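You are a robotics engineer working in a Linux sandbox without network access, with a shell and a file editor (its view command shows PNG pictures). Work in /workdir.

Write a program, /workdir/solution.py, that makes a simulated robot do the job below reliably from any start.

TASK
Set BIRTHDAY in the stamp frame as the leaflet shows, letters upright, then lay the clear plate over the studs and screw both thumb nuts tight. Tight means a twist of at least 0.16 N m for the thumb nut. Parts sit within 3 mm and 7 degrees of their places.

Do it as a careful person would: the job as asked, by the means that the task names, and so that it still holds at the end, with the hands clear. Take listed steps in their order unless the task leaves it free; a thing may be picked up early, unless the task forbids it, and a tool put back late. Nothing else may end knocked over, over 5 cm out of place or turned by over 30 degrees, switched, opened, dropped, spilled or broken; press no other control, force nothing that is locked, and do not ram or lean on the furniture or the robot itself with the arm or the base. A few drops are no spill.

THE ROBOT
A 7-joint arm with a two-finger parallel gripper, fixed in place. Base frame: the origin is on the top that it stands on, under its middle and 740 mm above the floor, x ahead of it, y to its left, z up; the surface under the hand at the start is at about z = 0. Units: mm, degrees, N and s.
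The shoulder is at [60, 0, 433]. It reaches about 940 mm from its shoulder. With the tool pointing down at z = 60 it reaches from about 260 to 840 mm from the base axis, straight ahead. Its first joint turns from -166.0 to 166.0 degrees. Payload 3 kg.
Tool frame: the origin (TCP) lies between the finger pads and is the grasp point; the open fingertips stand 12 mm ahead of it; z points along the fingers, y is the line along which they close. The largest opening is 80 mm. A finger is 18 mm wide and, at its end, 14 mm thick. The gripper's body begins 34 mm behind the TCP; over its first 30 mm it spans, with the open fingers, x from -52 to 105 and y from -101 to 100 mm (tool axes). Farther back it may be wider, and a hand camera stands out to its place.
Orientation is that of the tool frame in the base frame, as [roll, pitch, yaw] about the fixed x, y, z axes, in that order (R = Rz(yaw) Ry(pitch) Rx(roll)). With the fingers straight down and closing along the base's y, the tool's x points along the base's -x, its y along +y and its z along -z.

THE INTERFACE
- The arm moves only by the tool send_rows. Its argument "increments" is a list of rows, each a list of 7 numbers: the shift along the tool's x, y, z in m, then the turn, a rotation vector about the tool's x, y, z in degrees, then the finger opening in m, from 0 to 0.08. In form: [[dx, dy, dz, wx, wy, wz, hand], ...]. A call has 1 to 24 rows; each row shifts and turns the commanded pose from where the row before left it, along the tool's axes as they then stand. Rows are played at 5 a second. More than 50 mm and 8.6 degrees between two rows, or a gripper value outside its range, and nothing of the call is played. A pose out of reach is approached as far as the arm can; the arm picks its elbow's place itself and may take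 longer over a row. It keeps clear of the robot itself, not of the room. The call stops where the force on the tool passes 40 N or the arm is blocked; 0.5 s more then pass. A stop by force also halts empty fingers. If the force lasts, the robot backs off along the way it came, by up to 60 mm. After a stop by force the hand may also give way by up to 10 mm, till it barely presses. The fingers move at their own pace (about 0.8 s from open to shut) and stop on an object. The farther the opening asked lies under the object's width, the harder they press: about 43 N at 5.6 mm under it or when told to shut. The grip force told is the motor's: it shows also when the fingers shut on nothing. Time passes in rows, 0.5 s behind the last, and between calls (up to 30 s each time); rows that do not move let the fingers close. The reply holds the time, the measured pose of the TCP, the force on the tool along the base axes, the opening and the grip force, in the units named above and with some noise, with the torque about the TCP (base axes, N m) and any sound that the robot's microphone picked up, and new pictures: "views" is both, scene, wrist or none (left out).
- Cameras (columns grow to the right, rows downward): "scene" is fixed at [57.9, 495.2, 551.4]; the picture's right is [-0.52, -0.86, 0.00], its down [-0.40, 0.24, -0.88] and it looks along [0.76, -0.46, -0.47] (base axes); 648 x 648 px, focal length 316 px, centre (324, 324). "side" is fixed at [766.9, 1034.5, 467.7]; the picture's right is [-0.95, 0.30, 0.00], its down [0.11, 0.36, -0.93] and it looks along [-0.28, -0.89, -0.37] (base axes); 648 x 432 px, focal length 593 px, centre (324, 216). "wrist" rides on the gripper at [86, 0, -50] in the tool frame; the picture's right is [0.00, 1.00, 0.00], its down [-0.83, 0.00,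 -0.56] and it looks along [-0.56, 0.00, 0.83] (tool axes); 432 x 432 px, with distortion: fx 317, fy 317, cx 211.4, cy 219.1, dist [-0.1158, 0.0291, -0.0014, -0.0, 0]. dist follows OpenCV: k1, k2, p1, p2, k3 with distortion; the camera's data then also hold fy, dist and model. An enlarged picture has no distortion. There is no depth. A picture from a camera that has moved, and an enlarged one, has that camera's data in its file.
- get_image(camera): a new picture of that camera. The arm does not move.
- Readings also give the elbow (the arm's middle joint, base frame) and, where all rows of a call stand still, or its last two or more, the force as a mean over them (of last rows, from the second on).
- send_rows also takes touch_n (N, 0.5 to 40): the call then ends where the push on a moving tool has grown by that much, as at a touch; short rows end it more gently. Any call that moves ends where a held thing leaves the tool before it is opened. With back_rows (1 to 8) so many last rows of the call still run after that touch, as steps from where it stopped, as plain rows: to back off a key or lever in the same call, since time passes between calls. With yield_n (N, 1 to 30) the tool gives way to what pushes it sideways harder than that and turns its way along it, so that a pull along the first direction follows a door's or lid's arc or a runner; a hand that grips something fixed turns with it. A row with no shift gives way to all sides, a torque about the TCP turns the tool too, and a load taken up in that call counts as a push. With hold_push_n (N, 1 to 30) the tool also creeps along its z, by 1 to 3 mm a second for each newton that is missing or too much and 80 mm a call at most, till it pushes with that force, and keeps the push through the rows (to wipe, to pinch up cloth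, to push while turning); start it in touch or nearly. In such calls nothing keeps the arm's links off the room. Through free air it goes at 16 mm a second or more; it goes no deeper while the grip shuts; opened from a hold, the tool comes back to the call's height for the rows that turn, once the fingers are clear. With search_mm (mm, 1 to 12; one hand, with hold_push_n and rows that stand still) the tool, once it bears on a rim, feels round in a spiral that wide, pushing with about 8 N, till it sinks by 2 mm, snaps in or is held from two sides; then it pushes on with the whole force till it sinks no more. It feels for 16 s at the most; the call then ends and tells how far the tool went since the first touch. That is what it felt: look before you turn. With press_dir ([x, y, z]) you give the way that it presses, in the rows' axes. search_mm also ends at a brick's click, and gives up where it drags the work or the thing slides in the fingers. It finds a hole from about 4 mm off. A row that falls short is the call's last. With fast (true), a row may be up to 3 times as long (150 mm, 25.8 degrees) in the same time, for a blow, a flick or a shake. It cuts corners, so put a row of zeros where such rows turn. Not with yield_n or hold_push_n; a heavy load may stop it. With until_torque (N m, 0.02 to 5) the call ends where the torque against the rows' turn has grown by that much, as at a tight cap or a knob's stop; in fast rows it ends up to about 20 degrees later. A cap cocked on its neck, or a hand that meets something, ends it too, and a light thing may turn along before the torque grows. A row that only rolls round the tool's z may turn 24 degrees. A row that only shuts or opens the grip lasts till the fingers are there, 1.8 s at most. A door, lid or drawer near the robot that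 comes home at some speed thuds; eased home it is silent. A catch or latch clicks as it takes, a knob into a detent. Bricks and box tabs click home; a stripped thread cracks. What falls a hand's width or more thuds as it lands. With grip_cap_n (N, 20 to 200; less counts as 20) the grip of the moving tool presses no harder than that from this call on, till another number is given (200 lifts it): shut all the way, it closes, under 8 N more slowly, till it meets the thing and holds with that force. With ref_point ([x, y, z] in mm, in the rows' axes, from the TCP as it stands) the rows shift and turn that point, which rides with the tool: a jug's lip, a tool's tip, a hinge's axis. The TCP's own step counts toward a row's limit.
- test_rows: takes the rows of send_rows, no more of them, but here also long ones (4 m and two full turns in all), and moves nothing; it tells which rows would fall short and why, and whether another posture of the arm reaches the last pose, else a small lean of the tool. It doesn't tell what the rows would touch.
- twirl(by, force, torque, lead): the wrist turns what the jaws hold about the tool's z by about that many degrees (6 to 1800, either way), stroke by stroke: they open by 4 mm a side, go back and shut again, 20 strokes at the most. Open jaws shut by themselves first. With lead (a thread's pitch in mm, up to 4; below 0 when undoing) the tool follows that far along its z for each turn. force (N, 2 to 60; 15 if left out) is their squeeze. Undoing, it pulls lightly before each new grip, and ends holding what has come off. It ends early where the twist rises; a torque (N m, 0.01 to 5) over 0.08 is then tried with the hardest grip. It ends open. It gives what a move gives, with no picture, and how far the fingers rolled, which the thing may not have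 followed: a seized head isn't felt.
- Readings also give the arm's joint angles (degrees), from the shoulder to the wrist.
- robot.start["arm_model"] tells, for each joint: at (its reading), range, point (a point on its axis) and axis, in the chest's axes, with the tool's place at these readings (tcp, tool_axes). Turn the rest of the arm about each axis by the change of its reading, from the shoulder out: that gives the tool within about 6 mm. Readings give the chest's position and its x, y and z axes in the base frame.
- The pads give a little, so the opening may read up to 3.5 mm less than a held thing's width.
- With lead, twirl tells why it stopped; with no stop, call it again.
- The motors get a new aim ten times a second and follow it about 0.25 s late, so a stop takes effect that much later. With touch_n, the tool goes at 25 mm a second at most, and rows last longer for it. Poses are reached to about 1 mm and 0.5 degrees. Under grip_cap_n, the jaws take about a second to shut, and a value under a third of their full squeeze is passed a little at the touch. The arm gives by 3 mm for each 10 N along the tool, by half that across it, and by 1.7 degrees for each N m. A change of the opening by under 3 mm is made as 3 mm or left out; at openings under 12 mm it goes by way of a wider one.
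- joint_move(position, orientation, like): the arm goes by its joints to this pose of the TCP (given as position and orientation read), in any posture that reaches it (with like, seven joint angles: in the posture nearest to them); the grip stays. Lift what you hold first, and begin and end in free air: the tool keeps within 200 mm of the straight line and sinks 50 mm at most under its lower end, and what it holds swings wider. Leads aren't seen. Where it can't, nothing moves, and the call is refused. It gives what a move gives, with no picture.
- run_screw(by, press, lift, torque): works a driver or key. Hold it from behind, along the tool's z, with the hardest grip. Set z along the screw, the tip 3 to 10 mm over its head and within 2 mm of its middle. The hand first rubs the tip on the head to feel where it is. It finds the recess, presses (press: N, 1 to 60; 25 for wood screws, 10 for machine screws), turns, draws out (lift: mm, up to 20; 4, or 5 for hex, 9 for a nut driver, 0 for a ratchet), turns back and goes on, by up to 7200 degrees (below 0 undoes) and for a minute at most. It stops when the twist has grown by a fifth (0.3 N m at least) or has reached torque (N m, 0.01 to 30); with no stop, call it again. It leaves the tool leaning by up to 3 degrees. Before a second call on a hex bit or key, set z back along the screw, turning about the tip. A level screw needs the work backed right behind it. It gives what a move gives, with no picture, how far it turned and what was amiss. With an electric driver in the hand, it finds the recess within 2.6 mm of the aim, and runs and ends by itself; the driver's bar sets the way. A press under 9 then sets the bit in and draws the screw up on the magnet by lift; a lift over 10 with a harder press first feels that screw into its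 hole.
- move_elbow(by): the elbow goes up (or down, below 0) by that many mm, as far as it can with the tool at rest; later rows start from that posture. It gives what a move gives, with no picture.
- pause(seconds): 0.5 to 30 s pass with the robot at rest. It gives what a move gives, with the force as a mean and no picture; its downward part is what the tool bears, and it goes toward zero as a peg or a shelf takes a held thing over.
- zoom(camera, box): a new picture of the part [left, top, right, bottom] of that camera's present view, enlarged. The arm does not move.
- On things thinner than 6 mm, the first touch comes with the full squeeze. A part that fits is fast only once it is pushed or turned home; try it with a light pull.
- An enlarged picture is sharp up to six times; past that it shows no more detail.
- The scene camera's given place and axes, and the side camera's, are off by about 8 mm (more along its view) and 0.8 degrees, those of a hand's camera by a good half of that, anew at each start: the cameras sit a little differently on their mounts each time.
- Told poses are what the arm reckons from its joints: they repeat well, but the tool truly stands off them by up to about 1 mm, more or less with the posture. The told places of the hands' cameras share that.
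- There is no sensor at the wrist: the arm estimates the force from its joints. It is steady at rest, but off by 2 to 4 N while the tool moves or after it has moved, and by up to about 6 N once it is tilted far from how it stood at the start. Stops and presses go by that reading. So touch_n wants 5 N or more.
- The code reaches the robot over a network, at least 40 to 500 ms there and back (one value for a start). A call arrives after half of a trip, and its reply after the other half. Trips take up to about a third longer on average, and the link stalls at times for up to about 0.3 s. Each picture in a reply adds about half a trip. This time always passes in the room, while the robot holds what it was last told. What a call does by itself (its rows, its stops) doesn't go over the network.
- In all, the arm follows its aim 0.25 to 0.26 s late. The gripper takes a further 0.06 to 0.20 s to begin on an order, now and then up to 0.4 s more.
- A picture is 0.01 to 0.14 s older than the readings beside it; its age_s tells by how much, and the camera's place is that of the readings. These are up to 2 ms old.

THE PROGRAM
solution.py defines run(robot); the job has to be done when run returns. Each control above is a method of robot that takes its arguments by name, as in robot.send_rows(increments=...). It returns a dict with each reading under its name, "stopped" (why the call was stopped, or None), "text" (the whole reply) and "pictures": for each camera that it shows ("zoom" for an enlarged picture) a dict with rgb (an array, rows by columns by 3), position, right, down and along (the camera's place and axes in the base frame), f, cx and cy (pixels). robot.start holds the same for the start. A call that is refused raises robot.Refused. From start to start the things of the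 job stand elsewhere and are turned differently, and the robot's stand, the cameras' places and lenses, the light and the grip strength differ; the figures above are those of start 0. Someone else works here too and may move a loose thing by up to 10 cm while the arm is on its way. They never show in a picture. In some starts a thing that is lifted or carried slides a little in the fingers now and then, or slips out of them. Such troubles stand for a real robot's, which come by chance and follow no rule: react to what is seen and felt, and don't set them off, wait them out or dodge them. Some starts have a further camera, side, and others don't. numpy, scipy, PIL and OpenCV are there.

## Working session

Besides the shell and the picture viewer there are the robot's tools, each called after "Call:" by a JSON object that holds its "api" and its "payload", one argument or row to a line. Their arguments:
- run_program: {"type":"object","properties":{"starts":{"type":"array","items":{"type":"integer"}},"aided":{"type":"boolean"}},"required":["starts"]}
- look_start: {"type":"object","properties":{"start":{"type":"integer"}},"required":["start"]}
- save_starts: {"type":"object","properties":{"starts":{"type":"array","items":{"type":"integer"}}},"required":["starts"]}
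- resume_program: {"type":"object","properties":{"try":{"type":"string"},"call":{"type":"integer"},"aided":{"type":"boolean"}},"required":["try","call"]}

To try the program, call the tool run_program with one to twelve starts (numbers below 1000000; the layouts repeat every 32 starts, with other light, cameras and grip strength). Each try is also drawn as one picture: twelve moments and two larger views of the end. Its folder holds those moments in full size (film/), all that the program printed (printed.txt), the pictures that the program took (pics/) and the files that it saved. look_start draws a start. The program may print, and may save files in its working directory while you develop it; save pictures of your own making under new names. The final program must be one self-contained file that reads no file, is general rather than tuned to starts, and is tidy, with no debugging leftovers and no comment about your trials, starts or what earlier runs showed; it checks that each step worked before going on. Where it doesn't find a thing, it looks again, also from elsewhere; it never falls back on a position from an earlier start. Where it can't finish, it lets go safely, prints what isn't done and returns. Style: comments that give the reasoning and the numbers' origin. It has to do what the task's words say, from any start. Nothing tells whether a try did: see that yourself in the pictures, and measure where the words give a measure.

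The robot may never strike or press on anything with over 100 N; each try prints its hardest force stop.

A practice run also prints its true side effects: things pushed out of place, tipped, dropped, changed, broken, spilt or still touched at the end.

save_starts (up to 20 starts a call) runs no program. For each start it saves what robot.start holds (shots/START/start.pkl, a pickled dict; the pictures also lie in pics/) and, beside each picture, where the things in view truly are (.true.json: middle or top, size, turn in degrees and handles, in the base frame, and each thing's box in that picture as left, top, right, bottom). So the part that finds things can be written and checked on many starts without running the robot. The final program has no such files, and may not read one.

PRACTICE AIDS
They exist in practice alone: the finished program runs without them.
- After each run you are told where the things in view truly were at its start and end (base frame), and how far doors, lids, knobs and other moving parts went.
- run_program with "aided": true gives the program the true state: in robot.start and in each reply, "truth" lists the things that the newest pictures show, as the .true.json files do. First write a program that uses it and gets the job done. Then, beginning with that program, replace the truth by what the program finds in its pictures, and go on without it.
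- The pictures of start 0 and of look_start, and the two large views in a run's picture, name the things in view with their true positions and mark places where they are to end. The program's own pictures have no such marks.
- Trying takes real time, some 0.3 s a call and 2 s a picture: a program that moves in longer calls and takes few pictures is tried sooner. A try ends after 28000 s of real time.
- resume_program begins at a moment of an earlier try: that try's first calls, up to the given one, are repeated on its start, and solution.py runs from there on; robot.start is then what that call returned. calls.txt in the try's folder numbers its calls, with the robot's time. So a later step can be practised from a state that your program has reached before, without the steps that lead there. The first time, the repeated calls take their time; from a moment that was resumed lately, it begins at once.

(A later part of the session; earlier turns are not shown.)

```bash
cd /workdir && cat src/h_bench.py src/i_plan.py
```

```text
# ---------------------------------------------------------------- keeping track of the parts
WORD = 'BIRTHDAY'
# Six wide views cover the work area round the frame; these are their middles in its axes.
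OVERLOOK = ((80, -140), (-140, -140), (-360, -140), (-360, 100), (-140, 100), (80, 100))


class Bench:
    """What is known of the table and the things on it."""

    def __init__(self, arm, frame):
        self.arm, self.room = arm, Room()
        self.home = frame       # the frame's pose at the start, the numbers at -y
        self.frame = Frame('frame')
        self.filled = set()     # the sockets that hold their pegs
        self.started = {}       # the studs that hold their nuts, and where they were felt
        self.pegs = [Peg(letter) for letter in WORD]
        self.nuts = [Nut('first nut', 'nut'), Nut('second nut', 'nut')]
        self.plate = Plate('plate')
        self.parts = self.pegs + self.nuts + [self.plate]
        self.leads = []         # (paint, point) of patches that may be parts
        self.load = None        # the part in the fingers

    def put(self, part, T):
        """Notes where a part is; None where that isn't known."""
        part.T = T
        if T is not None:
            part.last = apply(T, part.points.mean(0))
        self.room.put(part.name, [] if T is None else part.boxes())

    def travel(self, T, opening=None):
        arm = self.arm
        load = self.load and apply(self.load.held, self.load.points)
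        gap = arm.gap if self.load else max(arm.gap, opening or 0)
        if not arm.follow(self.room.route(arm.aim, T, gap, load) + [T], opening):
            raise Trouble('the arm was stopped: ' + arm.stop)
        if norm(arm.T[:3, 3] - T[:3, 3]) > 4 or norm(turn_between(arm.T, T)) > 3:
            arm.note(arm.robot.move_elbow(by=80))
            dbg('   fell short', arm.T[:3, 3] - T[:3, 3], turn_between(arm.T, T))

    def overlook(self, roll=0.0, shift=0.0):
        """Wide pictures of the whole work area, from above the leaflet's height."""
        arm, views = self.arm, []
        arm.straight(reachable(at_height(arm.aim, max(arm.aim[2, 3], 330))), 40)
        for x, y in OVERLOOK:
            point = apply(self.home, (x + shift, y - abs(shift), -FRAME_TOP))
            T = reachable(looking_at(point, hand(azimuth(point) - roll, 15), 400, 28), 25)
            # The wall stands some 380 mm behind the frame.
            T = reachable(shifted(T, -self.home[:3, 1] * max(apply(inv(self.home), T[:3, 3])[1] - 200, 0)))
            if arm.swing(T):
                views.append(arm.picture())
        if len(views) < 3:
            raise Trouble('the arm was stopped on its look round')
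        return views

    def survey(self):
        views = self.overlook()
        # The table in front of the frame is mostly bare, so its colour tells the camera's cast.
        patches = [view.flatten(self.home @ pose((-80, -140, -FRAME_TOP)), (200, 70), 4) for view in views]
        table = np.vstack([image[shown] for image, shown in patches]) + 1.0
        table = table[table.max(1) < 250]
        self.arm.gain[:] = TABLE_COLOUR / np.median(table / table[:, 1:2], 0)
        self.furnish(Plan(views, self.home))
        self.note_leads(views)
        # Parts that stand upright are known by their marks, so these are settled first.
        for fallen, part in itertools.product((False, True), self.parts):
            self.follow_leads(part, 0, fallen)

    def furnish(self, plan):
        """Fills the room with what stands round the frame."""
        room, floor = self.room, at_height(self.home, 0)
        room.put('holder', [block(floor, 236, 68, 13), block(floor, 223, 57, HOLDER_RIM),
                            block(floor, 279, 24, 8), block(floor, 267, 10, 11)])
        self.put(self.frame, self.home)
        rack, board, leaflet = plan.wooden(RACK_SIZE), plan.wooden(BOARD_SIZE), plan.leaflet()
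        if rack is not None:
            # The two spare pegs stand in it.
            room.put('rack', [block(rack, *RACK_SIZE)])
            room.put('spares', [block(rack @ pose((*at, 0)), 22, 28, 39) for at in ((0, 33), (-40, -33))])
        if board is not None:
            # The plate comes on two rails.
            room.put('board', [block(board, *BOARD_SIZE)] + [block(board @ pose((x, 0, 0)), 16, 60, 18) for x in (-115, 5)])
            self.plate.last = apply(board, (-55, 0, 21))
        if leaflet is None:
            raise Trouble('the leaflet is not to be seen, so the hand cannot keep clear of it')
        # Another kit's leaflet leans beside it, and the wall is right behind their tops.
        lean = leaflet @ pose(turn=rot('x', -np.degrees(np.arctan2(LEAFLET_DEPTH, LEAFLET_HEIGHT))))
        length = np.hypot(LEAFLET_DEPTH, LEAFLET_HEIGHT)
        room.put('leaflets', [box(lean, (-LEAFLET_WIDTH / 2 - 10, -3, 0), (LEAFLET_WIDTH / 2 + 10, 200, length)),
                              box(lean, (LEAFLET_WIDTH / 2 + 40, -20, 0), (900, 200, length))])
        room.put('wall', [box(leaflet, (-2000, LEAFLET_DEPTH, 0), (2000, 900, 2000))], edges=False)
        # Whatever isn't bare table beyond the frame's right end belongs to the other kit.
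        bare, seen = plan.bare()
        rows, columns = np.nonzero(cv2.morphologyEx((seen & ~bare).astype(np.uint8), cv2.MORPH_OPEN, np.ones((17, 17))))
        points = plan.points(columns, rows)
        local = apply(inv(floor), points)
        other = (local[:, 0] > 185) & (local[:, 1] > -120) & (room.distance(points, set(room.things) - {'stand'}) > 70)
        if other.any():
            room.put('other kit', [box(floor, (*local[other, :2].min(0) - 5, 0), (700, 300, 62))])
        rows, columns = np.nonzero(cv2.erode(cv2.medianBlur(bare.astype(np.uint8), 21), np.ones((31, 31)), borderValue=0)[::8, ::8])
        self.bare = plan.points(8 * columns, 8 * rows)

    def foreign(self, point):
        """Whether a patch of paint there belongs to a leaflet, the other kit or a spare peg."""
        names = set(self.room.things)
        return (self.room.distance(point, names - {'leaflets', 'wall', 'stand'})[0] < 0
                or 'other kit' in names and self.room.distance(point, names - {'other kit'})[0] < 0
                or 'spares' in names and self.room.distance(point, names - {'spares'})[0] < 2)

    def note_leads(self, views):
        """Gathers the patches of paint in wide pictures; those that more of them show come first."""
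        groups = []
        for view, paint in itertools.product(views, PAINT):
            for point, _ in paint_spots(view, paint):
                if self.foreign(point) or radius(point) > 950:
                    continue
                same = [points for kind, points in groups if kind == paint and norm(points[0] - point) < 25]
                same[0].append(point) if same else groups.append((paint, [point]))
        self.leads = [(paint, np.median(points, 0)) for paint, points in sorted(groups, key=lambda g: -len(g[1]))]
        dbg('leads', [(k, len(p), apply(inv(self.home), p[0])[:2].astype(int).tolist()) for k, p in groups])

    def taken(self, point, slack):
        """Whether a known peg or nut is at that point."""
        return any(part.T is not None and norm((part.last - point)[:2]) < slack for part in self.pegs + self.nuts)

    def viewpoint(self, point, distance, attempt):
        """A clear pose over the point; each attempt looks from another side."""
        rolls = np.roll((0, -90, 90, -170), -attempt)
        for roll in rolls:
            T = vantage(point, roll, distance, 27, 135)
            if self.room.clearance(T, self.arm.gap) > 20:
                return T
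        return vantage(point, 0, 400, 27)

    def recognise(self, part, point, fallen=True):
        """The part's pose from an enlarged picture round the point, or None."""
        view = self.arm.zoom(point, part.reach)
        if view is None:
            return None
        floors = self.room.floors(point, 16)
        if part is self.plate:
            # It lies on its rails, or else on whatever is under it.
            for top in [24.0] + [floor + 6 for floor in floors]:
                T = find_plate(view, pose(view.on_level(view.project(point), top)), 45)
                T = on_floor(view, T, top, 4.5)
                if T is not None:
                    return T
            return None
        for floor in floors:
            T = part.upright(view, point, floor)
            if T is not None:
                return T
        # Brass and yellow paint are alike, so the better fit decides what lies there.
        rival = {'R': self.nuts[0], 'nut': self.pegs[2]}.get(part.paint)
        if not fallen or part.spot(view, point) is None \
                or rival and any(rival.upright(view, point, floor) is not None for floor in floors):
            return None
        fits = [(kind, *kind.fallen(view, mask, floor)) for kind in (part, rival) if kind
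                for mask in [kind.spot(view, point)] if mask is not None for floor in floors]
        kind, T, score = max(fits, key=lambda fit: fit[2])
        dbg('   fallen', part.name, [(k.name, float(round(s, 2)), round(tilt_of(T))) for k, T, s in fits])
        keep('fallen%d' % self.arm.robot.n, (part.name, plain(view), point, floors, T))
        return T if kind is part and score > 0 else None

    def scan(self, point, attempt, fallen, distance=240):
        """Looks down on the point and notes the missing parts round it."""
        self.travel(self.viewpoint(point, distance, attempt))
        view = self.arm.picture()
        for part in self.pegs + self.nuts:
            spots = [p for p, _ in paint_spots(view, part.paint)] if part.T is None and part is not self.load else []
            # Glare can bleach a part's top, so the point itself is tried, too.
            spots += [p for paint, p in self.leads if part.T is None and paint == part.paint and norm(p - point) < 5
                      and all(norm(p - q) > 20 for q in spots)]
            for spot in sorted(spots, key=lambda p: norm(p - point)):
                if norm(spot - point) > 0.6 * distance or self.foreign(spot) or self.taken(spot, 16) \
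                        or not view.shows(view.project(spot), 25):
                    continue
                T = self.recognise(part, spot, fallen)
                if T is not None and not self.taken(apply(T, part.points.mean(0)), 12):
                    self.put(part, T)
                    dbg('found', part.name, T[:3, 3], round(yaw_of(T)), round(tilt_of(T)))
                    break

    def follow_leads(self, part, attempt, fallen=True):
        """Looks where the part was last and where its paint showed."""
        if part.T is not None:
            return
        if part is self.plate:
            return self.look_for_plate(attempt)
        if part.last is not None:
            self.scan(part.last, attempt, fallen, 300)
        for paint, point in self.leads:
            if part.T is None and paint == part.paint and not self.taken(point, 20):
                self.scan(point, attempt, fallen)

    def look_for_plate(self, attempt):
        plate = self.plate
        points = [] if plate.last is None else [plate.last]
        if attempt:
            points += [apply(self.home, (x, y, -20)) for x, y in OVERLOOK]
        for point in points:
            self.travel(self.viewpoint(point, 300, attempt))
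            view = self.arm.picture()
            for T in (find_plate(view, pose((*point[:2], top)), 130) for top in (24, 6)):
                T = None if T is None else self.recognise(plate, T[:3, 3])
                if T is not None:
                    dbg('found plate', T[:3, 3], yaw_of(T))
                    return self.put(plate, T)

    def find(self, part):
        for attempt in range(4):
            if attempt and part.T is None and part is not self.plate:
                self.note_leads(self.overlook((0, 0, -70, 60)[attempt], (0, 0, 70, -70)[attempt]))
            self.follow_leads(part, attempt)
        if part.T is None:
            raise Trouble('the %s is not to be seen' % part.name)

    def free_spot(self, part, size):
        """A place on the bare table, well within reach, with room for the hand round it."""
        but = ('table', part.name)
        room = np.minimum(self.room.distance(self.bare + 10 * UP, but), size + 90)
        cost = -3 * room + np.array([2 * max(abs(radius(p) - 520) - 60, 0) + 0.2 * norm(p - part.last) for p in self.bare])
        if not len(cost) or room[cost.argmin()] < size + 25:
            raise Trouble('there is no free place on the table')
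        return self.bare[cost.argmin()]


# ---------------------------------------------------------------- choosing grasps
# A place is a part's pose with a cost, and the angle that it is to be turned there, clockwise.
# A stance is the hand's pose and opening for one place.
Place = collections.namedtuple('Place', 'cost T span', defaults=[0])
Stance = collections.namedtuple('Stance', 'cost place tool opening')
Move = collections.namedtuple('Move', 'cost grasp start end')


def worst(measure, tools, *arguments):
    """The highest of the measure's answers for these poses, or None if one of them is None."""
    answers = list(itertools.takewhile(lambda answer: answer is not None, (measure(T, *arguments) for T in tools)))
    return max(answers) if len(answers) == len(tools) else None


class Planner:
    """Finds the cheapest grasp for taking a part from one place to another. A cost of 1 stands
    for a lean of 40 degrees, or for 3 mm of clearance where 5 are wanted."""

    def __init__(self, room, part, grasps=None):
        self.room, self.part, self.but = room, part, (part.name,)
        self.grasps = grasps or part.grasps
        self.known = {}

    def strain(self, tool):
        """The cost of a pose for the arm, or None where it can't be had."""
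        # Leaning by more than 53 degrees, the hand's body would be on the table.
        if tool[2, 2] > -0.6:
            return None
        spare = min(reserve(tool), reserve(shifted(tool, self.part.hover * UP)))
        roll = lean_and_roll(tool)[1]
        margin = min(roll - ROLL_RANGE[0], ROLL_RANGE[1] - roll)
        if spare < 0 or margin < 0:
            return None
        return tilt_of(tool) / 40 + max(15 - spare, 0) / 20 + max(20 - margin, 0) / 40

    def crowding(self, tool, width):
        """The cost of what stands round the hand and the opening that goes with it, or None."""
        best = None
        for play, cost in ((6, 0.0), (3, 0.6)):
            opening = width + 2 * play
            # The fingertips may come close to what is under them, but want room at their sides.
            clear = self.room.clearance(shifted(tool, 3 * UP), opening, self.but)
            if clear < 0.5 or min(self.room.clearance(tool, gap, self.but) for gap in (opening, width)) < 0.7:
                continue
            cost += max(5 - clear, 0) / 2
            if best is None or cost < best[0]:
                best = cost, opening
            if cost < 0.6:
                break
        return best

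    def options(self, places):
        """For each grasp, its stances at these places by the arm's cost alone, cheapest first."""
        key = id(places)
            table = {}
            for place in places:
                turned = np.array([place.T @ flat(0, 0, 0, -a) for a in np.arange(0, place.span + 1, 22.5)])
                for k, grip in enumerate(self.grasps):
                    tools = turned @ grip.tool
                    strain = worst(self.strain, tools)
                    if strain is not None:
                        table.setdefault(k, []).append((place.cost + strain, place, tools))
            self.known[key] = places, {k: sorted(rows, key=lambda r: r[0]) for k, rows in table.items()}, {}
        return self.known[key][1:]

    def stance(self, k, places):
        table, stances = self.options(places)
        if k not in stances:
            best = None
            for cost, place, tools in table.get(k, ()):
                if best and cost >= best.cost:
                    break
                crowding = worst(self.crowding, tools, self.grasps[k].width)
                if crowding and (best is None or cost + crowding[0] < best.cost):
                    best = Stance(cost + crowding[0], place, tools[0], crowding[1])
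            stances[k] = best
        return stances[k]

    def cheapest(self, sources, targets):
        starts, ends = self.options(sources)[0], self.options(targets)[0]
        grasps, best = self.grasps, None
        for least, k in sorted((grasps[k].cost + starts[k][0][0] + ends[k][0][0], k) for k in starts if k in ends):
            if best and least >= best.cost:
                break
            start = self.stance(k, sources)
            end = start and self.stance(k, targets)
            if end and (best is None or grasps[k].cost + start.cost + end.cost < best.cost):
                best = Move(grasps[k].cost + start.cost + end.cost, grasps[k], start, end)
        return best

    def alike(self, T, cost=0.0):
        return [Place(cost, T @ flat(0, 0, 0, turn)) for turn in self.part.turns]

    def stages(self, at):
        """The ways to stand the part at that point of the table, and the ways to lay it there."""
        part, outward = self.part, azimuth(at)
        return ([self.alike(part.standing(rot('z', outward + yaw), at)) for yaw in range(0, 360 // len(part.turns), 30)],
                [self.alike(part.standing(rot('z', outward + yaw) @ axes, at)) for axes in part.lying for yaw in range(0, 360, 90)])

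    def plan(self, goals, spot):
        """The next move, and whether it ends at a goal. If no one grasp suits both ends, the part
        is first stood on the table at `spot()`, or, failing that, laid there."""
        part = self.part
        here = self.alike(part.T)
        direct = self.cheapest(here, goals)
        if direct and direct.cost < 4.5:
            return direct, True
        upright, lying = self.stages(spot())
        best = self.by_way_of(here, upright, goals)
        # A second grasp takes time and is one more chance for a slip.
        if direct and (best is None or direct.cost < best[0] + 1):
            return direct, True
        if best is None:
            best = self.by_way_of(here, lying, sum(upright[::2], []))
        if best is None:
            raise Trouble('the %s cannot be gripped where it is' % part.name)
        return best[1], False

    def by_way_of(self, here, stages, goals):
        ways = []
        for stage in stages:
            first = self.cheapest(here, stage)
            second = first and self.cheapest(stage, goals)
            if second:
                ways.append((first.cost + second.cost, first))
        return min(ways, key=lambda way: way[0], default=None)
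```

```bash
cd /workdir && cat src/j_handle.py src/k_steps.py src/dev.py src/x_all.py
```

```text
# ---------------------------------------------------------------- picking up and putting down
def pick(bench, part, move):
    """Grips the part and lifts it a little."""
    arm, start, width = bench.arm, move.start, move.grasp.width
    bench.travel(shifted(start.tool, part.hover * UP), start.opening)
    # Someone may have moved it while the arm was on its way.
    bench.put(part, bench.recognise(part, part.last))
    if part.T is None:
        raise Trouble('the %s is not where it was' % part.name)
    T = min((part.T @ flat(0, 0, 0, turn) for turn in part.turns), key=lambda T: norm(turn_between(T, start.place.T)))
    dbg('   seen off', T[:3, 3] - start.place.T[:3, 3], turn_between(start.place.T, T))
    if norm(T[:3, 3] - start.place.T[:3, 3]) > 5 or norm(turn_between(T, start.place.T)) > 8:
        raise Trouble('the %s has moved' % part.name)
    tool = T @ move.grasp.tool
    # From 22 mm up the fingertips still clear the part.
    if not arm.trim(shifted(tool, 22 * UP), 0.4):
        raise Trouble('the hand met something over the ' + part.name)
    depth = arm.T[2, 3] - tool[2, 3]
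    short = depth - arm.feel_down(depth, 8, (depth - 2, depth))
    if short > 3:
        bench.put(part, None)
        raise Trouble('the fingers met something %.0f mm short of the %s' % (short, part.name))
    arm.grip(0, grip_cap_n=part.squeeze)
    bench.put(part, None)
    # The pads give, so that the opening reads up to 3.5 mm less than the width.
    if not width - 3.6 < arm.gap < width + 2:
        arm.grip(start.opening)
        raise Trouble('the fingers closed to %.1f mm on the %s' % (arm.gap, part.name))
    # Closing, the pads centre the part and square it; the rest stays as it was seen.
    nominal = inv(move.grasp.tool)
    off = inv(arm.T) @ T @ move.grasp.tool
    part.held = pose(off[:3, 3] * (1, 0, 1), rot('y', turn_between(np.eye(4), off)[1])) @ nominal
    part.width, bench.load = width, part
    dbg('   gripped', part.name, 'off', off[:3, 3], turn_between(np.eye(4), off), 'gap', arm.gap)
    if not arm.rise(15):
        raise Trouble('the %s did not come up: %s' % (part.name, arm.stop))


def has_slid(bench):
    """Looks how the part sits in the fingers now, and notes it."""
    arm, part = bench.arm, bench.load
    if arm.gap < part.width - 4.5:
        raise Trouble('the %s has left the fingers' % part.name)
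    view = arm.zoom(apply(arm.T @ part.held, part.points), 9)
    held, met = part.fit_held(view, arm.T, part.held)
    middle = apply(part.held, part.bodies[0].mean(0))
    shift, ray = apply(held, part.bodies[0].mean(0)) - middle, unit(middle - CAMERA)
    pivot = turn_between(np.eye(4), held @ inv(part.held))[1]
    # The picture is good to 0.3 mm across its ray and 1.5 mm along it, and to a degree or two.
    slid = met > 0.6 and (abs(np.cross(ray, shift)[1]) > 1.1 or abs(shift @ ray) > 4 or abs(pivot) > part.steady)
    dbg('   held', part.name, 'across %.2f y %.2f ray %.2f pivot %.1f met %.2f' % (np.cross(ray, shift)[1], shift[1], shift @ ray, pivot, met), 'SLID' if slid else '')
    keep('held%d' % arm.robot.n, (part.name, plain(view), arm.T, part.held, held, arm.gap))
    if slid:
        part.held = shifted(held, -np.clip(shift @ ray, -1.2, 1.2) * ray - (0, shift[1], 0))
    # The pads centre the part, so what shows beside their middle is the camera's own error.
    if met > 0.75 and abs(shift[1]) < 1.8:
        arm.mount = shifted(arm.mount, -shift[1] * arm.camera[1, :3])
    return slid


def stance_as_held(bench, places):
    part = bench.load
    return Planner(bench.room, part, [Grasp(0, inv(part.held), part.width)]).stance(0, places)


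def carry(bench, end, places, height):
    """Brings the held part over its place. If it slides on the way, the stance is chosen anew."""
    for _ in range(4):
        bench.travel(shifted(end.place.T @ inv(bench.load.held), height * UP))
        if not has_slid(bench):
            return end
        end = stance_as_held(bench, places)
        if end is None:
            break
    raise Trouble('the %s has slid too far in the fingers' % bench.load.name)


def let_go(bench, opening):
    arm, part = bench.arm, bench.load
    part.last = apply(arm.T @ part.held, part.points.mean(0))
    arm.grip(opening)
    bench.load = None


def put_down(bench, end):
    """Stands the held part on the table."""
    arm, part = bench.arm, bench.load
    bench.travel(shifted(end.place.T @ inv(part.held), 45 * UP))
    has_slid(bench)
    tool = end.place.T @ inv(part.held)
    if not arm.straight(shifted(tool, 8 * UP), 12, 1):
        raise Trouble('the %s met something on its way down' % part.name)
    arm.feel_down(arm.T[2, 3] - tool[2, 3] + 0.7, 6, (0, 10))
    let_go(bench, end.opening)
    bench.put(part, end.place.T)
    arm.rise(30)


def fetch(bench, part, goals, grasps=None):
    """Gets the part into the fingers with a grasp that suits one of the goals. Returns the stance there."""
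    for _ in range(4):
        bench.find(part)
        move, final = Planner(bench.room, part, grasps).plan(goals, lambda: bench.free_spot(part, part.reach))
        dbg('MOVE', part.name, 'final' if final else 'stage', 'cost %.1f' % move.cost, 'width', move.grasp.width,
            'tool in part', move.grasp.tool[:3, 3], 'lean %d %d' % (tilt_of(move.start.tool), tilt_of(move.end.tool)),
            'start %.1f end %.1f place %.1f' % (move.start.cost, move.end.cost, move.end.place.cost), 'cpu %d' % _time.process_time())
        pick(bench, part, move)
        if final:
            return move.end
        put_down(bench, move.end)
    raise Trouble('the %s did not stay as it was put down' % part.name)


def recover(bench):
    """Frees the hand after a mishap: what it still holds goes to a free place on the table."""
    arm, part = bench.arm, bench.load
    if part and arm.gap < part.width - 4.5:
        part.last = np.array([*arm.T[:2, 3], 15.0])
        bench.load = part = None
    if not part:
        arm.grip(max(arm.opening, arm.gap + 6 * (arm.opening == 0)))
    arm.rise(max(100 - arm.T[2, 3], 10))
    if part:
        upright, lying = Planner(bench.room, part).stages(bench.free_spot(part, part.reach))
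        end = stance_as_held(bench, sum(upright, [])) or stance_as_held(bench, sum(lying, []))
        if end is None:
            raise Trouble('the %s cannot be put down as it is held' % part.name)
        put_down(bench, end)


def insist(bench, step, *arguments):
    """Tries a step again after a mishap, from what is then seen."""
    for attempt in range(8):
        try:
            if attempt:
                recover(bench)
            return step(bench, *arguments)
        except Trouble as trouble:
            dbg('TROUBLE', trouble)
            last = trouble
    raise last


# ---------------------------------------------------------------- the pegs
SEATED = 12.5   # a seated peg's top over the frame's
# Places to try round the aim, nearest first, along and across the camera's way. The camera judges
# across it better.
FEELS = ((0, 0), (0.8, 0), (-0.8, 0), (0, 0.7), (0, -0.7), (1.5, 0), (-1.5, 0), (0.9, 0.8), (-0.9, -0.8),
         (0.9, -0.8), (-0.9, 0.8))


def socket(frame, k, lift=0.0):
    return frame @ pose((SOCKET_X[k], 0, SEATED + lift))


def measure_frame(bench, x, half=35.0):
    """The frame's pose as seen from here, `half` mm either way from the point x along it. It has
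    0.5 mm of play in its holder, and the arm's own error changes with its posture."""
    arm, T = bench.arm, bench.frame.T
    view = arm.zoom(apply(T, [(x - half, 0, 0), (x + half, 0, 0)]), 26)
    if view is None:
        return T
    if bench.load not in (None, bench.plate):
        view.hidden |= view.outline(apply(arm.T @ bench.load.held, bench.load.points * 1.08))
    keep('frame%d' % arm.robot.n, (plain(view), T, set(bench.filled), list(bench.started)))
    fitted, met = refit_frame(view, T, bench.filled, bench.started, LEVEL)
    shift = apply(fitted, (x, 0, 0)) - apply(T, (x, 0, 0))
    dbg('   frame at', x, shift @ T[:3, :3], '%.2f met %.2f' % (yaw_of(inv(T) @ fitted), met))
    if met < 0.5 or norm(shift) > 3:
        return T
    # A short piece of it doesn't tell its turn.
    return fitted if half > 80 else shifted(T, shift)


def feel_in(bench, tool, above, enough, deep, scale=1.0):
    """Lowers the held part into a hole. `tool` is the hand's pose at the first possible touch; the
    part is in once it is `enough` mm lower, and may go `deep` mm lower. Returns how far it went."""
    arm = bench.arm
    along = unit(tool[:3, 0] * (1, 1, 0))
    for a, b in FEELS:
        aim = shifted(tool, above * UP + scale * (a * along + b * np.cross(UP, along)))
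        if not arm.trim(aim):
            raise Trouble('the %s met something on its way: %s' % (bench.load.name, arm.stop))
        before = arm.T[:3, 3] - aim[:3, 3]
        arm.feel_down(arm.T[2, 3] - tool[2, 3] + deep, 7, (0, above + 3))
        depth = tool[2, 3] - arm.T[2, 3]
        dbg('   feel', (a, b), 'before', before, 'after', (arm.T[:3, 3] - aim[:3, 3])[:2], 'depth %.1f' % depth, arm.reply['wrist_force'])
        if arm.gap < bench.load.width - 4.5:
            raise Trouble('the %s has left the fingers' % bench.load.name)
        if depth > enough:
            return depth
        arm.rise(above + depth)
    raise Trouble('the %s does not go in' % bench.load.name)


def height_over(view, T, seat):
    """How far a part that is seen at T stands over its seat, or None if it isn't on the seat's
    axis. The height is where the camera's ray to it passes that axis."""
    if T is None:
        return None
    ray = T[:3, 3] - view.eye
    nearest = view.eye + ray * ((seat[:3, 3] - view.eye)[:2] @ ray[:2]) / (ray[:2] @ ray[:2])
    dbg('   height', nearest - seat[:3, 3], 'free', T[:3, 3] - seat[:3, 3])
    return nearest[2] - seat[2, 3] if norm((nearest - seat[:3, 3])[:2]) < 3 and norm(nearest - T[:3, 3]) < 8 else None


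def looks(bench, point, distance=170):
    """Gives the caller a turn to look from where the hand is, and then from three other sides:
    glare bleaches a part from one side only."""
    yield
    for attempt in range(3):
        bench.travel(bench.viewpoint(point, distance, attempt))
        yield


def peg_height(bench, k):
    """How far the peg stands over its seat; None if it isn't upright in its socket."""
    seat = socket(bench.frame.T, k)
    for _ in looks(bench, seat[:3, 3]):
        view = bench.arm.zoom(seat[:3, 3] + 4 * UP, 24)
        T = view and read_letter(view, WORD[k], seat[:3, 3], 14)
        height = height_over(view, T, seat)
        if height is not None and abs(wrap(yaw_of(T) - yaw_of(seat))) < 12:
            return height
    return None


def set_peg(bench, k):
    arm, peg = bench.arm, bench.pegs[k]
    # Where the fingers would meet a neighbour, the peg is let go higher and drops the last bit.
    goals = [Place(lift / 8, socket(bench.frame.T, k, lift)) for lift in (0, 5, 11)]
    end = carry(bench, fetch(bench, peg, goals), goals, 40)
    frame = measure_frame(bench, SOCKET_X[k])
    # The tip is 33 mm under the top; the stem's shoulder comes 1.5 mm after it.
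    entry = 33 - SEATED
    lift = apply(inv(socket(bench.frame.T, k)), end.place.T[:3, 3])[2]
    feel_in(bench, socket(frame, k, entry) @ inv(peg.held), 2.5, 6, entry - lift)
    let_go(bench, end.opening)
    arm.rise(50)
    height = peg_height(bench, k)
    if height is None or height > 2.5:
        raise Trouble('the %s is not seated' % peg.name)
    bench.put(peg, socket(bench.frame.T, k))
    bench.filled.add(k)


# ---------------------------------------------------------------- the plate
LAID = COLLAR_TOP + 6   # the plate's top over the frame's


def lay_plate(bench):
    arm, plate = bench.arm, bench.plate
    goals = [Place(0, bench.frame.T @ flat(0, 0, LAID, turn)) for turn in plate.turns]
    end = carry(bench, fetch(bench, plate, goals), goals, 30)
    seat = measure_frame(bench, 0, 105) @ inv(bench.frame.T) @ end.place.T
    entry = STUD_TOP - COLLAR_TOP
    # Its holes take the studs' tips from 2 mm off. Caught on one stud, it sinks half way.
    feel_in(bench, shifted(seat, entry * UP) @ inv(plate.held), 3, entry - 2.5, entry + 1, 2)
    let_go(bench, end.opening)
    arm.rise(70)
    for _ in looks(bench, end.place.T[:3, 3], 240):
        view = arm.zoom(apply(end.place.T, plate.points), 10)
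        T, met = fit_plate(view, end.place.T, ALL, (4.0, 2.0, 1.0))
        off = apply(inv(end.place.T) @ T, [(-STUD_X, 0, 0), (STUD_X, 0, 0)]) - [(-STUD_X, 0, 0), (STUD_X, 0, 0)]
        dbg('   laid', off.ravel(), 'met %.2f' % met)
        keep('laid%d' % arm.robot.n, (plain(view), end.place.T))
        if met > 0.5 and abs(off).max() < 3:
            return bench.put(plate, end.place.T)
    raise Trouble('the plate does not lie flat over both studs')


# ---------------------------------------------------------------- the nuts
HOME = LAID + 14        # a tight nut's top over the frame's
TRAVEL = 6.1            # from where the stud's tip takes it; the thread's pitch is 1 mm
TIGHT = 0.21            # 0.16 N m are asked for, and a twist is measured to 0.025


def nut_places(seat, lift, spans):
    return [Place(cost, seat @ flat(0, 0, lift, turn), span) for turn in Nut.turns for span, cost in spans]


def screwed(T, angle, room):
    """A nut's pose after that many degrees clockwise, with `room` mm left to its seat."""
    return T @ flat(0, 0, -min(angle / 360, room), -angle)


def strokes(bench, nut, seat):
    """The grasp and the stance for turning a nut on that seat, or None. Long strokes save time."""
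    places = nut_places(seat, 0, ((180, 0), (135, 0.2), (90, 0.5), (45, 1.5)))
    return Planner(bench.room, nut, [grip for grip in nut.grasps if grip.tool[2, 2] < -0.6]).cheapest(places, places)


def start_nut(bench, nut, x):
    """Sets the nut on the stud's tip and turns it till the thread holds it."""
    arm = bench.arm
    goals = nut_places(bench.frame.T @ pose((x, 0, HOME)), TRAVEL, ((90, 0), (45, 0.7)))
    end = carry(bench, fetch(bench, nut, goals), goals, 20)
    tip = pose(apply(measure_frame(bench, x), (x, 0, STUD_TOP + 14)), end.place.T[:3, :3])
    # The nut's boss first feels the tip's height, 5 mm beside the bore. The bore takes the tip from
    # 1.4 mm off, and the nut then sinks by 2.3 mm.
    tool = tip @ inv(nut.held)
    arm.trim(shifted(tool, 3 * UP + 5 * tool[:3, 1]), 0.5)
    arm.feel_down(6, 7, (0, 6))
    dbg('   tip felt', arm.T[2, 3] - tool[2, 3], arm.stop)
    if arm.stop:
        tool = at_height(tool, arm.T[2, 3])
    arm.rise(tool[2, 3] + 2.5 - arm.T[2, 3])
    feel_in(bench, tool, 2, 1.6, 4.5, 1.4)
    # A third of a millimetre keeps a push of 1 N on it.
    T = shifted(pose((arm.T @ nut.held)[:3, 3], tip[:3, :3]), -0.3 * UP)
    arm.play([screwed(T, a, TRAVEL) @ inv(nut.held) for a in np.arange(7.5, end.place.span + 1, 7.5)])
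    let_go(bench, end.opening)
    arm.rise(50)
    return T[:2, 3]


def nut_height(bench, seat):
    """How far a nut stands over this seat; None if there is none on the stud."""
    for _ in looks(bench, seat[:3, 3]):
        view = bench.arm.zoom(seat[:3, 3] + 3 * UP, 24)
        height = view and height_over(view, upright_nut(view, seat[:3, 3] + 3 * UP, 8), seat)
        if height is not None:
            return height
    return None


def released(arm, axis, opening):
    """Opens the fingers and returns the force and the twist that they held. The told ones drift by
    4 N and 0.2 N m as the arm moves, but are steady while only the fingers do."""
    loads = []
    for _ in range(2):
        arm.settle()
        force, lever = arm.reply['wrist_force'], (arm.T[:3, 3] - axis) / 1000
        loads.append(np.r_[force, arm.reply['moment'][2] + np.cross(lever, force)[2]])
        arm.grip(opening)
    held = loads[0] - loads[1]
    return held[:3], held[3]


def tighten_nut(bench, nut, seat, left):
    """Screws the nut down the `left` mm to its seat, stroke by stroke.

    The pads serve as a clutch: they ride up the nut's knurls at about 0.14 N m when they squeeze
    with 20 N, and at 0.29 N m with 38 N, which the thread bears. The opening tells when they do."""
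    arm = bench.arm
    way = strokes(bench, nut, seat)
    if way is None:
        raise Trouble('the hand has no room to turn the ' + nut.name)
    stance, span = way.start, way.start.place.span
    squeeze, drift = 38, np.zeros(3)
    dbg('STROKES span', span, 'lean %d' % tilt_of(stance.tool), 'tool in part', way.grasp.tool[:3, 3], 'opening', stance.opening, 'cost %.1f' % stance.cost, 'cpu %d' % _time.process_time())
    bench.travel(shifted(stance.tool, (left + 22) * UP), stance.opening)
    # Two turns are to spare, in case the thread took late.
    while left > -2:
        room = max(left, 0)
        tools = [shifted(screwed(shifted(stance.place.T, room * UP), a, room) @ way.grasp.tool, drift * a / span)
                 for a in np.arange(0, span + 1, 7.5)]
        if not arm.trim(tools[0], 0.5):
            raise Trouble('the hand met something at the ' + nut.name)
        running = left > span / 360
        arm.grip(0, grip_cap_n=20 if running else squeeze)
        gaps = [arm.gap]
        for part in [tools[1:]] if running else [[T] for T in tools[1:]]:
            if not 20 < arm.gap < 25 or not arm.play(part):
                raise Trouble('the %s does not turn as it should; the opening is %.1f mm' % (nut.name, arm.gap))
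            left -= len(part) * 7.5 / 360
            gaps.append(arm.gap)
            if not running and arm.gap > min(gaps) + 0.25:
                break
        force, twist = released(arm, seat[:3, 3], stance.opening)
        dbg('   stroke left %.2f' % left, 'twist %.2f' % twist, gaps, 'open', force, 'drift', drift)
        if running:
            # The arm strays from its told way by up to 1 mm, and 7 N from the side would tip the
            # frame in its holder. So the next stroke gives way by half of the arm's 0.15 mm a newton.
            drift = np.clip(drift + 0.075 * force * (1, 1, 0), -1.5, 1.5)
        elif gaps[-1] > min(gaps) + 0.25:
            if twist > TIGHT:
                arm.rise(50)
                return twist
            squeeze = min(squeeze + 3, 44)
        done = len(tools) - 1 if running else len(gaps) - 1
        arm.play(tools[done::-1])
    raise Trouble('the %s does not get tight' % nut.name)


def screw_nut(bench, nut, x):
    seat = bench.frame.T @ pose((x, 0, HOME))
    if x not in bench.started:
        bench.started[x] = start_nut(bench, nut, x)
    seat[:2, 3] = bench.started[x]
    height = nut_height(bench, seat)
    if height is None:
        del bench.started[x]
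        bench.put(nut, None)
        raise Trouble('the %s is not on its stud' % nut.name)
    bench.put(nut, seat)
    # The height is seen to about 1 mm.
    twist = tighten_nut(bench, nut, seat, np.clip(height + 1, 0, TRAVEL - 0.3))
    height = nut_height(bench, seat)
    if height is None or height > 2:
        raise Trouble('the %s is tight, but not down on the plate' % nut.name)
    return twist


# ---- development harness
import pickle as _pickle, time as _time, traceback as _tb
np.set_printoptions(precision=2, suppress=True, linewidth=170)
_log = None
def dbg(*a):
    print(*a, file=_log, flush=True)
def _short(r):
    keys=('clock','position','orientation','wrist_force','moment','finger_gap','finger_force','joint angles','elbow','chest position','chest axes','mean force')
    ex=[l[:150] for l in r['text'].split('\n') if l.split(':')[0] not in keys and not l.startswith(('joints allow','stopped in'))]
    return f"t{r['clock']} p{r['position']} o{r['orientation']} F{r['wrist_force']} Mz{r['moment'][2]} g{r['finger_gap']}/{r['finger_force']} q{[int(q) for q in r['joint angles']]} {(r['stopped'] or '')[:110]} {ex or ''}"
class Spy:
    def __init__(s, robot): s._r=robot; s.start=robot.start; s.Refused=robot.Refused; s.n=0; s.truth={}; s.last=[]
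    def __getattr__(s, name):
        def call(**k):
            r=getattr(s._r,name)(**k); s.n+=1
            if r.get('truth'): s.last=r['truth']
            for t in r.get('truth',[]): s.truth[t['name']]=t
            if 'clock' in r: dbg('   .',s.n,name[:5],len(k.get('increments',[])),{a:b for a,b in k.items() if a!='increments'} or '',_short(r))
            elif name=='test_rows': dbg('   .',s.n,name,r['text'][:300])
            else: dbg('   .',s.n,name)
            return r
        return call
def _dev(robot, f):
    global _log
    _log=open('log.txt','w'); t=_time.time()
    try: f(Spy(robot))
    except Exception:
        dbg(_tb.format_exc()); print(_tb.format_exc()[-400:])
    dbg('real time',int(_time.time()-t),'cpu',int(_time.process_time()))
def keep(name, obj):
    _pickle.dump(obj, open(name+'.pkl','wb'))
def plain(v):
    return dict(vars(v))
def _register():
    import sys,types
    m=types.ModuleType(Bench.__module__); m.__dict__.update(globals()); sys.modules[Bench.__module__]=m
def checkpoint(b,tag=''):
    _register()
    class P(_pickle.Pickler):
        def persistent_id(s,o): return 'robot' if isinstance(o,Spy) else None
    P(open('ck%d.pkl'%b.arm.robot.n,'wb')).dump(b); dbg('CHECKPOINT',b.arm.robot.n,tag)
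def restore(robot,f):
    class U(_pickle.Unpickler):
        def persistent_load(s,p): return robot
        def find_class(s,m,n): return globals()[n] if n in globals() and m.split('.')[0] not in('numpy','scipy','collections') else super().find_class(m,n)
    b=U(open('/workdir/runs/'+f,'rb')).load(); robot.n=int(f.split('ck')[-1][:-4]); return b

def job(robot):
    arm=Arm(robot)
    b=Bench(arm,calibrate(arm,find_frame(arm)))
    b.survey()
    checkpoint(b,'survey')
    for k in range(8): insist(b,set_peg,k)
    checkpoint(b,'pegs')
    insist(b,lay_plate); checkpoint(b,'plate')
    for nut,x in zip(b.nuts,(STUD_X,-STUD_X)):
        dbg('TWIST',insist(b,screw_nut,nut,x)); checkpoint(b,'nut')
    arm.rise(80)
    print('done',robot.n,arm.reply['clock'])
def run(robot): _dev(robot,job)
```

```bash
cd /workdir && ls runs | tail -12; cat src/x_t.py; for r in 028 029 030; do for d in runs/${r}_*; do echo == $d; cut -c1-200 $d/log.txt | sed -e 's/ p\[[^]]*\]//' -e 's/ q\[[^]]*\]//' | tail -32; done; done | head -120
```

```text
025_start1
025_start10
025_start14
025_start15
025_start16
025_start4
025_start8
026_start16
027_start16
028_start13
029_start13
030_start12

def job(robot):
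    arm=Arm(robot)
    for yaw,lean in ((180,0),(0,0),(90,0),(0,20),(90,20),(180,40)):
      R=rotvec(rot('z',10)@(0,lean,0))@hand(10+yaw)
      arm.swing(pose(polar(400,10,200),R))
      arm.swing(pose(polar(330,10,105),R))
      for r in (280,250,220,190,165):
        s=''
        for z in (105,45,105):
            T=pose(polar(r,10,z),R)
            rows,_=arm.rows([T]); t=robot.test_rows(increments=rows)['text']
            if 'every' not in t: s+=' SHORT '+t[30:90]; break
            ok=arm.straight(T,15,2)
            s+=' | %s q%s e%s miss %.1f F%.0f'%('' if ok else arm.stop[:30],[int(q) for q in arm.reply['joint angles']],[int(q) for q in arm.reply['elbow']],norm(arm.T[:3,3]-T[:3,3]),norm(arm.reply['wrist_force'])) if z==45 or not ok else ''
        dbg('X',yaw,lean,r,s)
      arm.straight(pose(polar(330,10,105),R),25); dbg('X back',[int(q) for q in arm.reply['joint angles']]); arm.straighten()
def run(robot): _dev(robot,job)
== runs/028_start13
   . 13 test_rows every row is in reach
X 180 90 220 0 every row is in reach
   . 14 test_rows every row is in reach
X 180 90 190 0 every row is in reach
   . 15 test_rows every row is in reach
X 180 90 160 0 every row is in reach
   . 16 send_ 15  t15.9 o[-180.0, -0.2, -69.9] F[1.1, -0.8, -0.3] Mz-0.04 g79.9/0.1  
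   . 17 test_rows every row is in reach
X 90 9 250 0 every row is in reach
   . 18 test_rows every row is in reach
X 90 9 220 0 every row is in reach
   . 19 test_rows would fall short: row 2 (row 2: the arm would meet the robot's body; short by 9.0 mm and 0.0 degrees; no clear posture reaches the last pose from here; it does with the tool turned b
X 90 9 190 0 would fall short: row 2 (row 2: the arm would meet the robot's body; short by 9.0 mm and 0.0 degrees; no clear posture reaches the last pose from here; it does with the tool turned by [-5
   . 20 test_rows would fall short: row 2 (row 2: the arm would meet the robot's body; short by 39.0 mm and 0.0 degrees; no clear posture reaches the last pose from here)
X 90 9 160 0 would fall short: row 2 (row 2: the arm would meet the robot's body; short by 39.0 mm and 0.0 degrees; no clear posture reaches the last pose from here)
   . 21 test_rows every row is in reach
X 90 35 250 0 every row is in reach
   . 22 test_rows every row is in reach
X 90 35 220 0 every row is in reach
   . 23 test_rows would fall short: row 2 (row 2: joint 6 at its end (1 is at the shoulder); short by 33.0 mm and 0.0 degrees; no clear posture reaches the last pose from here; it does with the tool t
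X 90 35 190 0 would fall short: row 2 (row 2: joint 6 at its end (1 is at the shoulder); short by 33.0 mm and 0.0 degrees; no clear posture reaches the last pose from here; it does with the tool turne
   . 24 test_rows would fall short: row 2 (row 2: joint 6 at its end (1 is at the shoulder); short by 63.0 mm and 0.0 degrees; no clear posture reaches the last pose from here; it does with the tool t
X 90 35 160 0 would fall short: row 2 (row 2: joint 6 at its end (1 is at the shoulder); short by 63.0 mm and 0.0 degrees; no clear posture reaches the last pose from here; it does with the tool turne
   . 25 test_rows every row is in reach
X 90 90 250 0 every row is in reach
   . 26 test_rows every row is in reach
X 90 90 220 0 every row is in reach
   . 27 test_rows would fall short: row 2 (row 2: the arm would meet the robot's body; short by 18.0 mm and 0.0 degrees; no clear posture reaches the last pose from here; it does with the tool turned 
X 90 90 190 0 would fall short: row 2 (row 2: the arm would meet the robot's body; short by 18.0 mm and 0.0 degrees; no clear posture reaches the last pose from here; it does with the tool turned by [
   . 28 test_rows would fall short: row 2 (row 2: the arm would meet the robot's body; short by 48.0 mm and 0.0 degrees; no clear posture reaches the last pose from here)
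X 90 90 160 0 would fall short: row 2 (row 2: the arm would meet the robot's body; short by 48.0 mm and 0.0 degrees; no clear posture reaches the last pose from here)
real time 14 cpu 0
== runs/029_start13
X 180 40 280  |  e[298, 83, 639] miss 0.2 F3
   . 132 test_rows every row is in reach
   . 133 send_ 5  t170.6 o[180.0, 40.1, 10.0] F[2.2, 0.4, 2.2] Mz-0.25 g79.9/0.0  
   . 134 test_rows every row is in reach
   . 135 send_ 7  t173.0 o[180.0, 40.2, 9.9] F[0.8, -0.3, 1.7] Mz-0.05 g79.9/0.0  
   . 136 test_rows every row is in reach
   . 137 send_ 7  t175.4 o[-180.0, 40.1, 9.9] F[0.0, -0.8, 0.1] Mz-0.27 g79.9/0.0  
X 180 40 250  |  e[294, 83, 644] miss 0.5 F2
   . 138 test_rows every row is in reach
   . 139 send_ 4  t177.2 o[-180.0, 40.1, 10.0] F[0.2, -2.1, 0.3] Mz-0.49 g79.9/0.1  
   . 140 test_rows every row is in reach
   . 141 send_ 7  t179.6 o[-180.0, 40.2, 10.0] F[0.2, -0.6, -0.1] Mz-0.19 g79.9/0.1  
   . 142 test_rows every row is in reach
   . 143 send_ 7  t182.0 o[-180.0, 40.1, 10.0] F[-0.2, -1.3, 1.7] Mz-0.44 g79.9/0.1  
X 180 40 220  |  e[291, 84, 648] miss 0.6 F1
   . 144 test_rows every row is in reach
   . 145 send_ 4  t183.8 o[-180.0, 40.1, 10.0] F[-0.2, -0.6, 1.5] Mz-0.37 g79.9/0.0  
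   . 146 test_rows every row is in reach
   . 147 send_ 6  t186.0 o[-180.0, 40.1, 10.0] F[0.8, -0.5, 1.2] Mz-0.23 g79.9/0.0  
   . 148 test_rows every row is in reach
   . 149 send_ 7  t188.4 o[-180.0, 40.1, 10.0] F[-1.1, -3.7, -1.1] Mz-0.42 g79.9/0.1  
X 180 40 190  |  e[289, 80, 650] miss 0.6 F2
   . 150 test_rows every row is in reach
   . 151 send_ 4  t190.2 o[-180.0, 40.1, 10.0] F[-0.2, -1.0, -0.1] Mz-0.29 g79.9/0.0  
   . 152 test_rows every row is in reach
   . 153 send_ 6  t192.4 o[180.0, 40.2, 10.0] F[0.8, -2.8, -0.1] Mz-0.46 g79.9/0.0  
   . 154 test_rows every row is in reach
   . 155 send_ 6  t194.6 o[-180.0, 40.1, 10.0] F[0.0, -0.7, -0.4] Mz-0.3 g79.9/0.0  
X 180 40 165  |  e[288, 83, 651] miss 0.3 F3
   . 156 send_ 7  t196.8 o[-180.0, 40.2, 10.0] F[0.1, -0.1, 1.6] Mz-0.3 g79.9/0.1  
X back [24, 29, -13, 137, 8, 54, -186]
real time 131 cpu 0
== runs/030_start12cut: runs/030_start12/log.txt: No such file or directory
```

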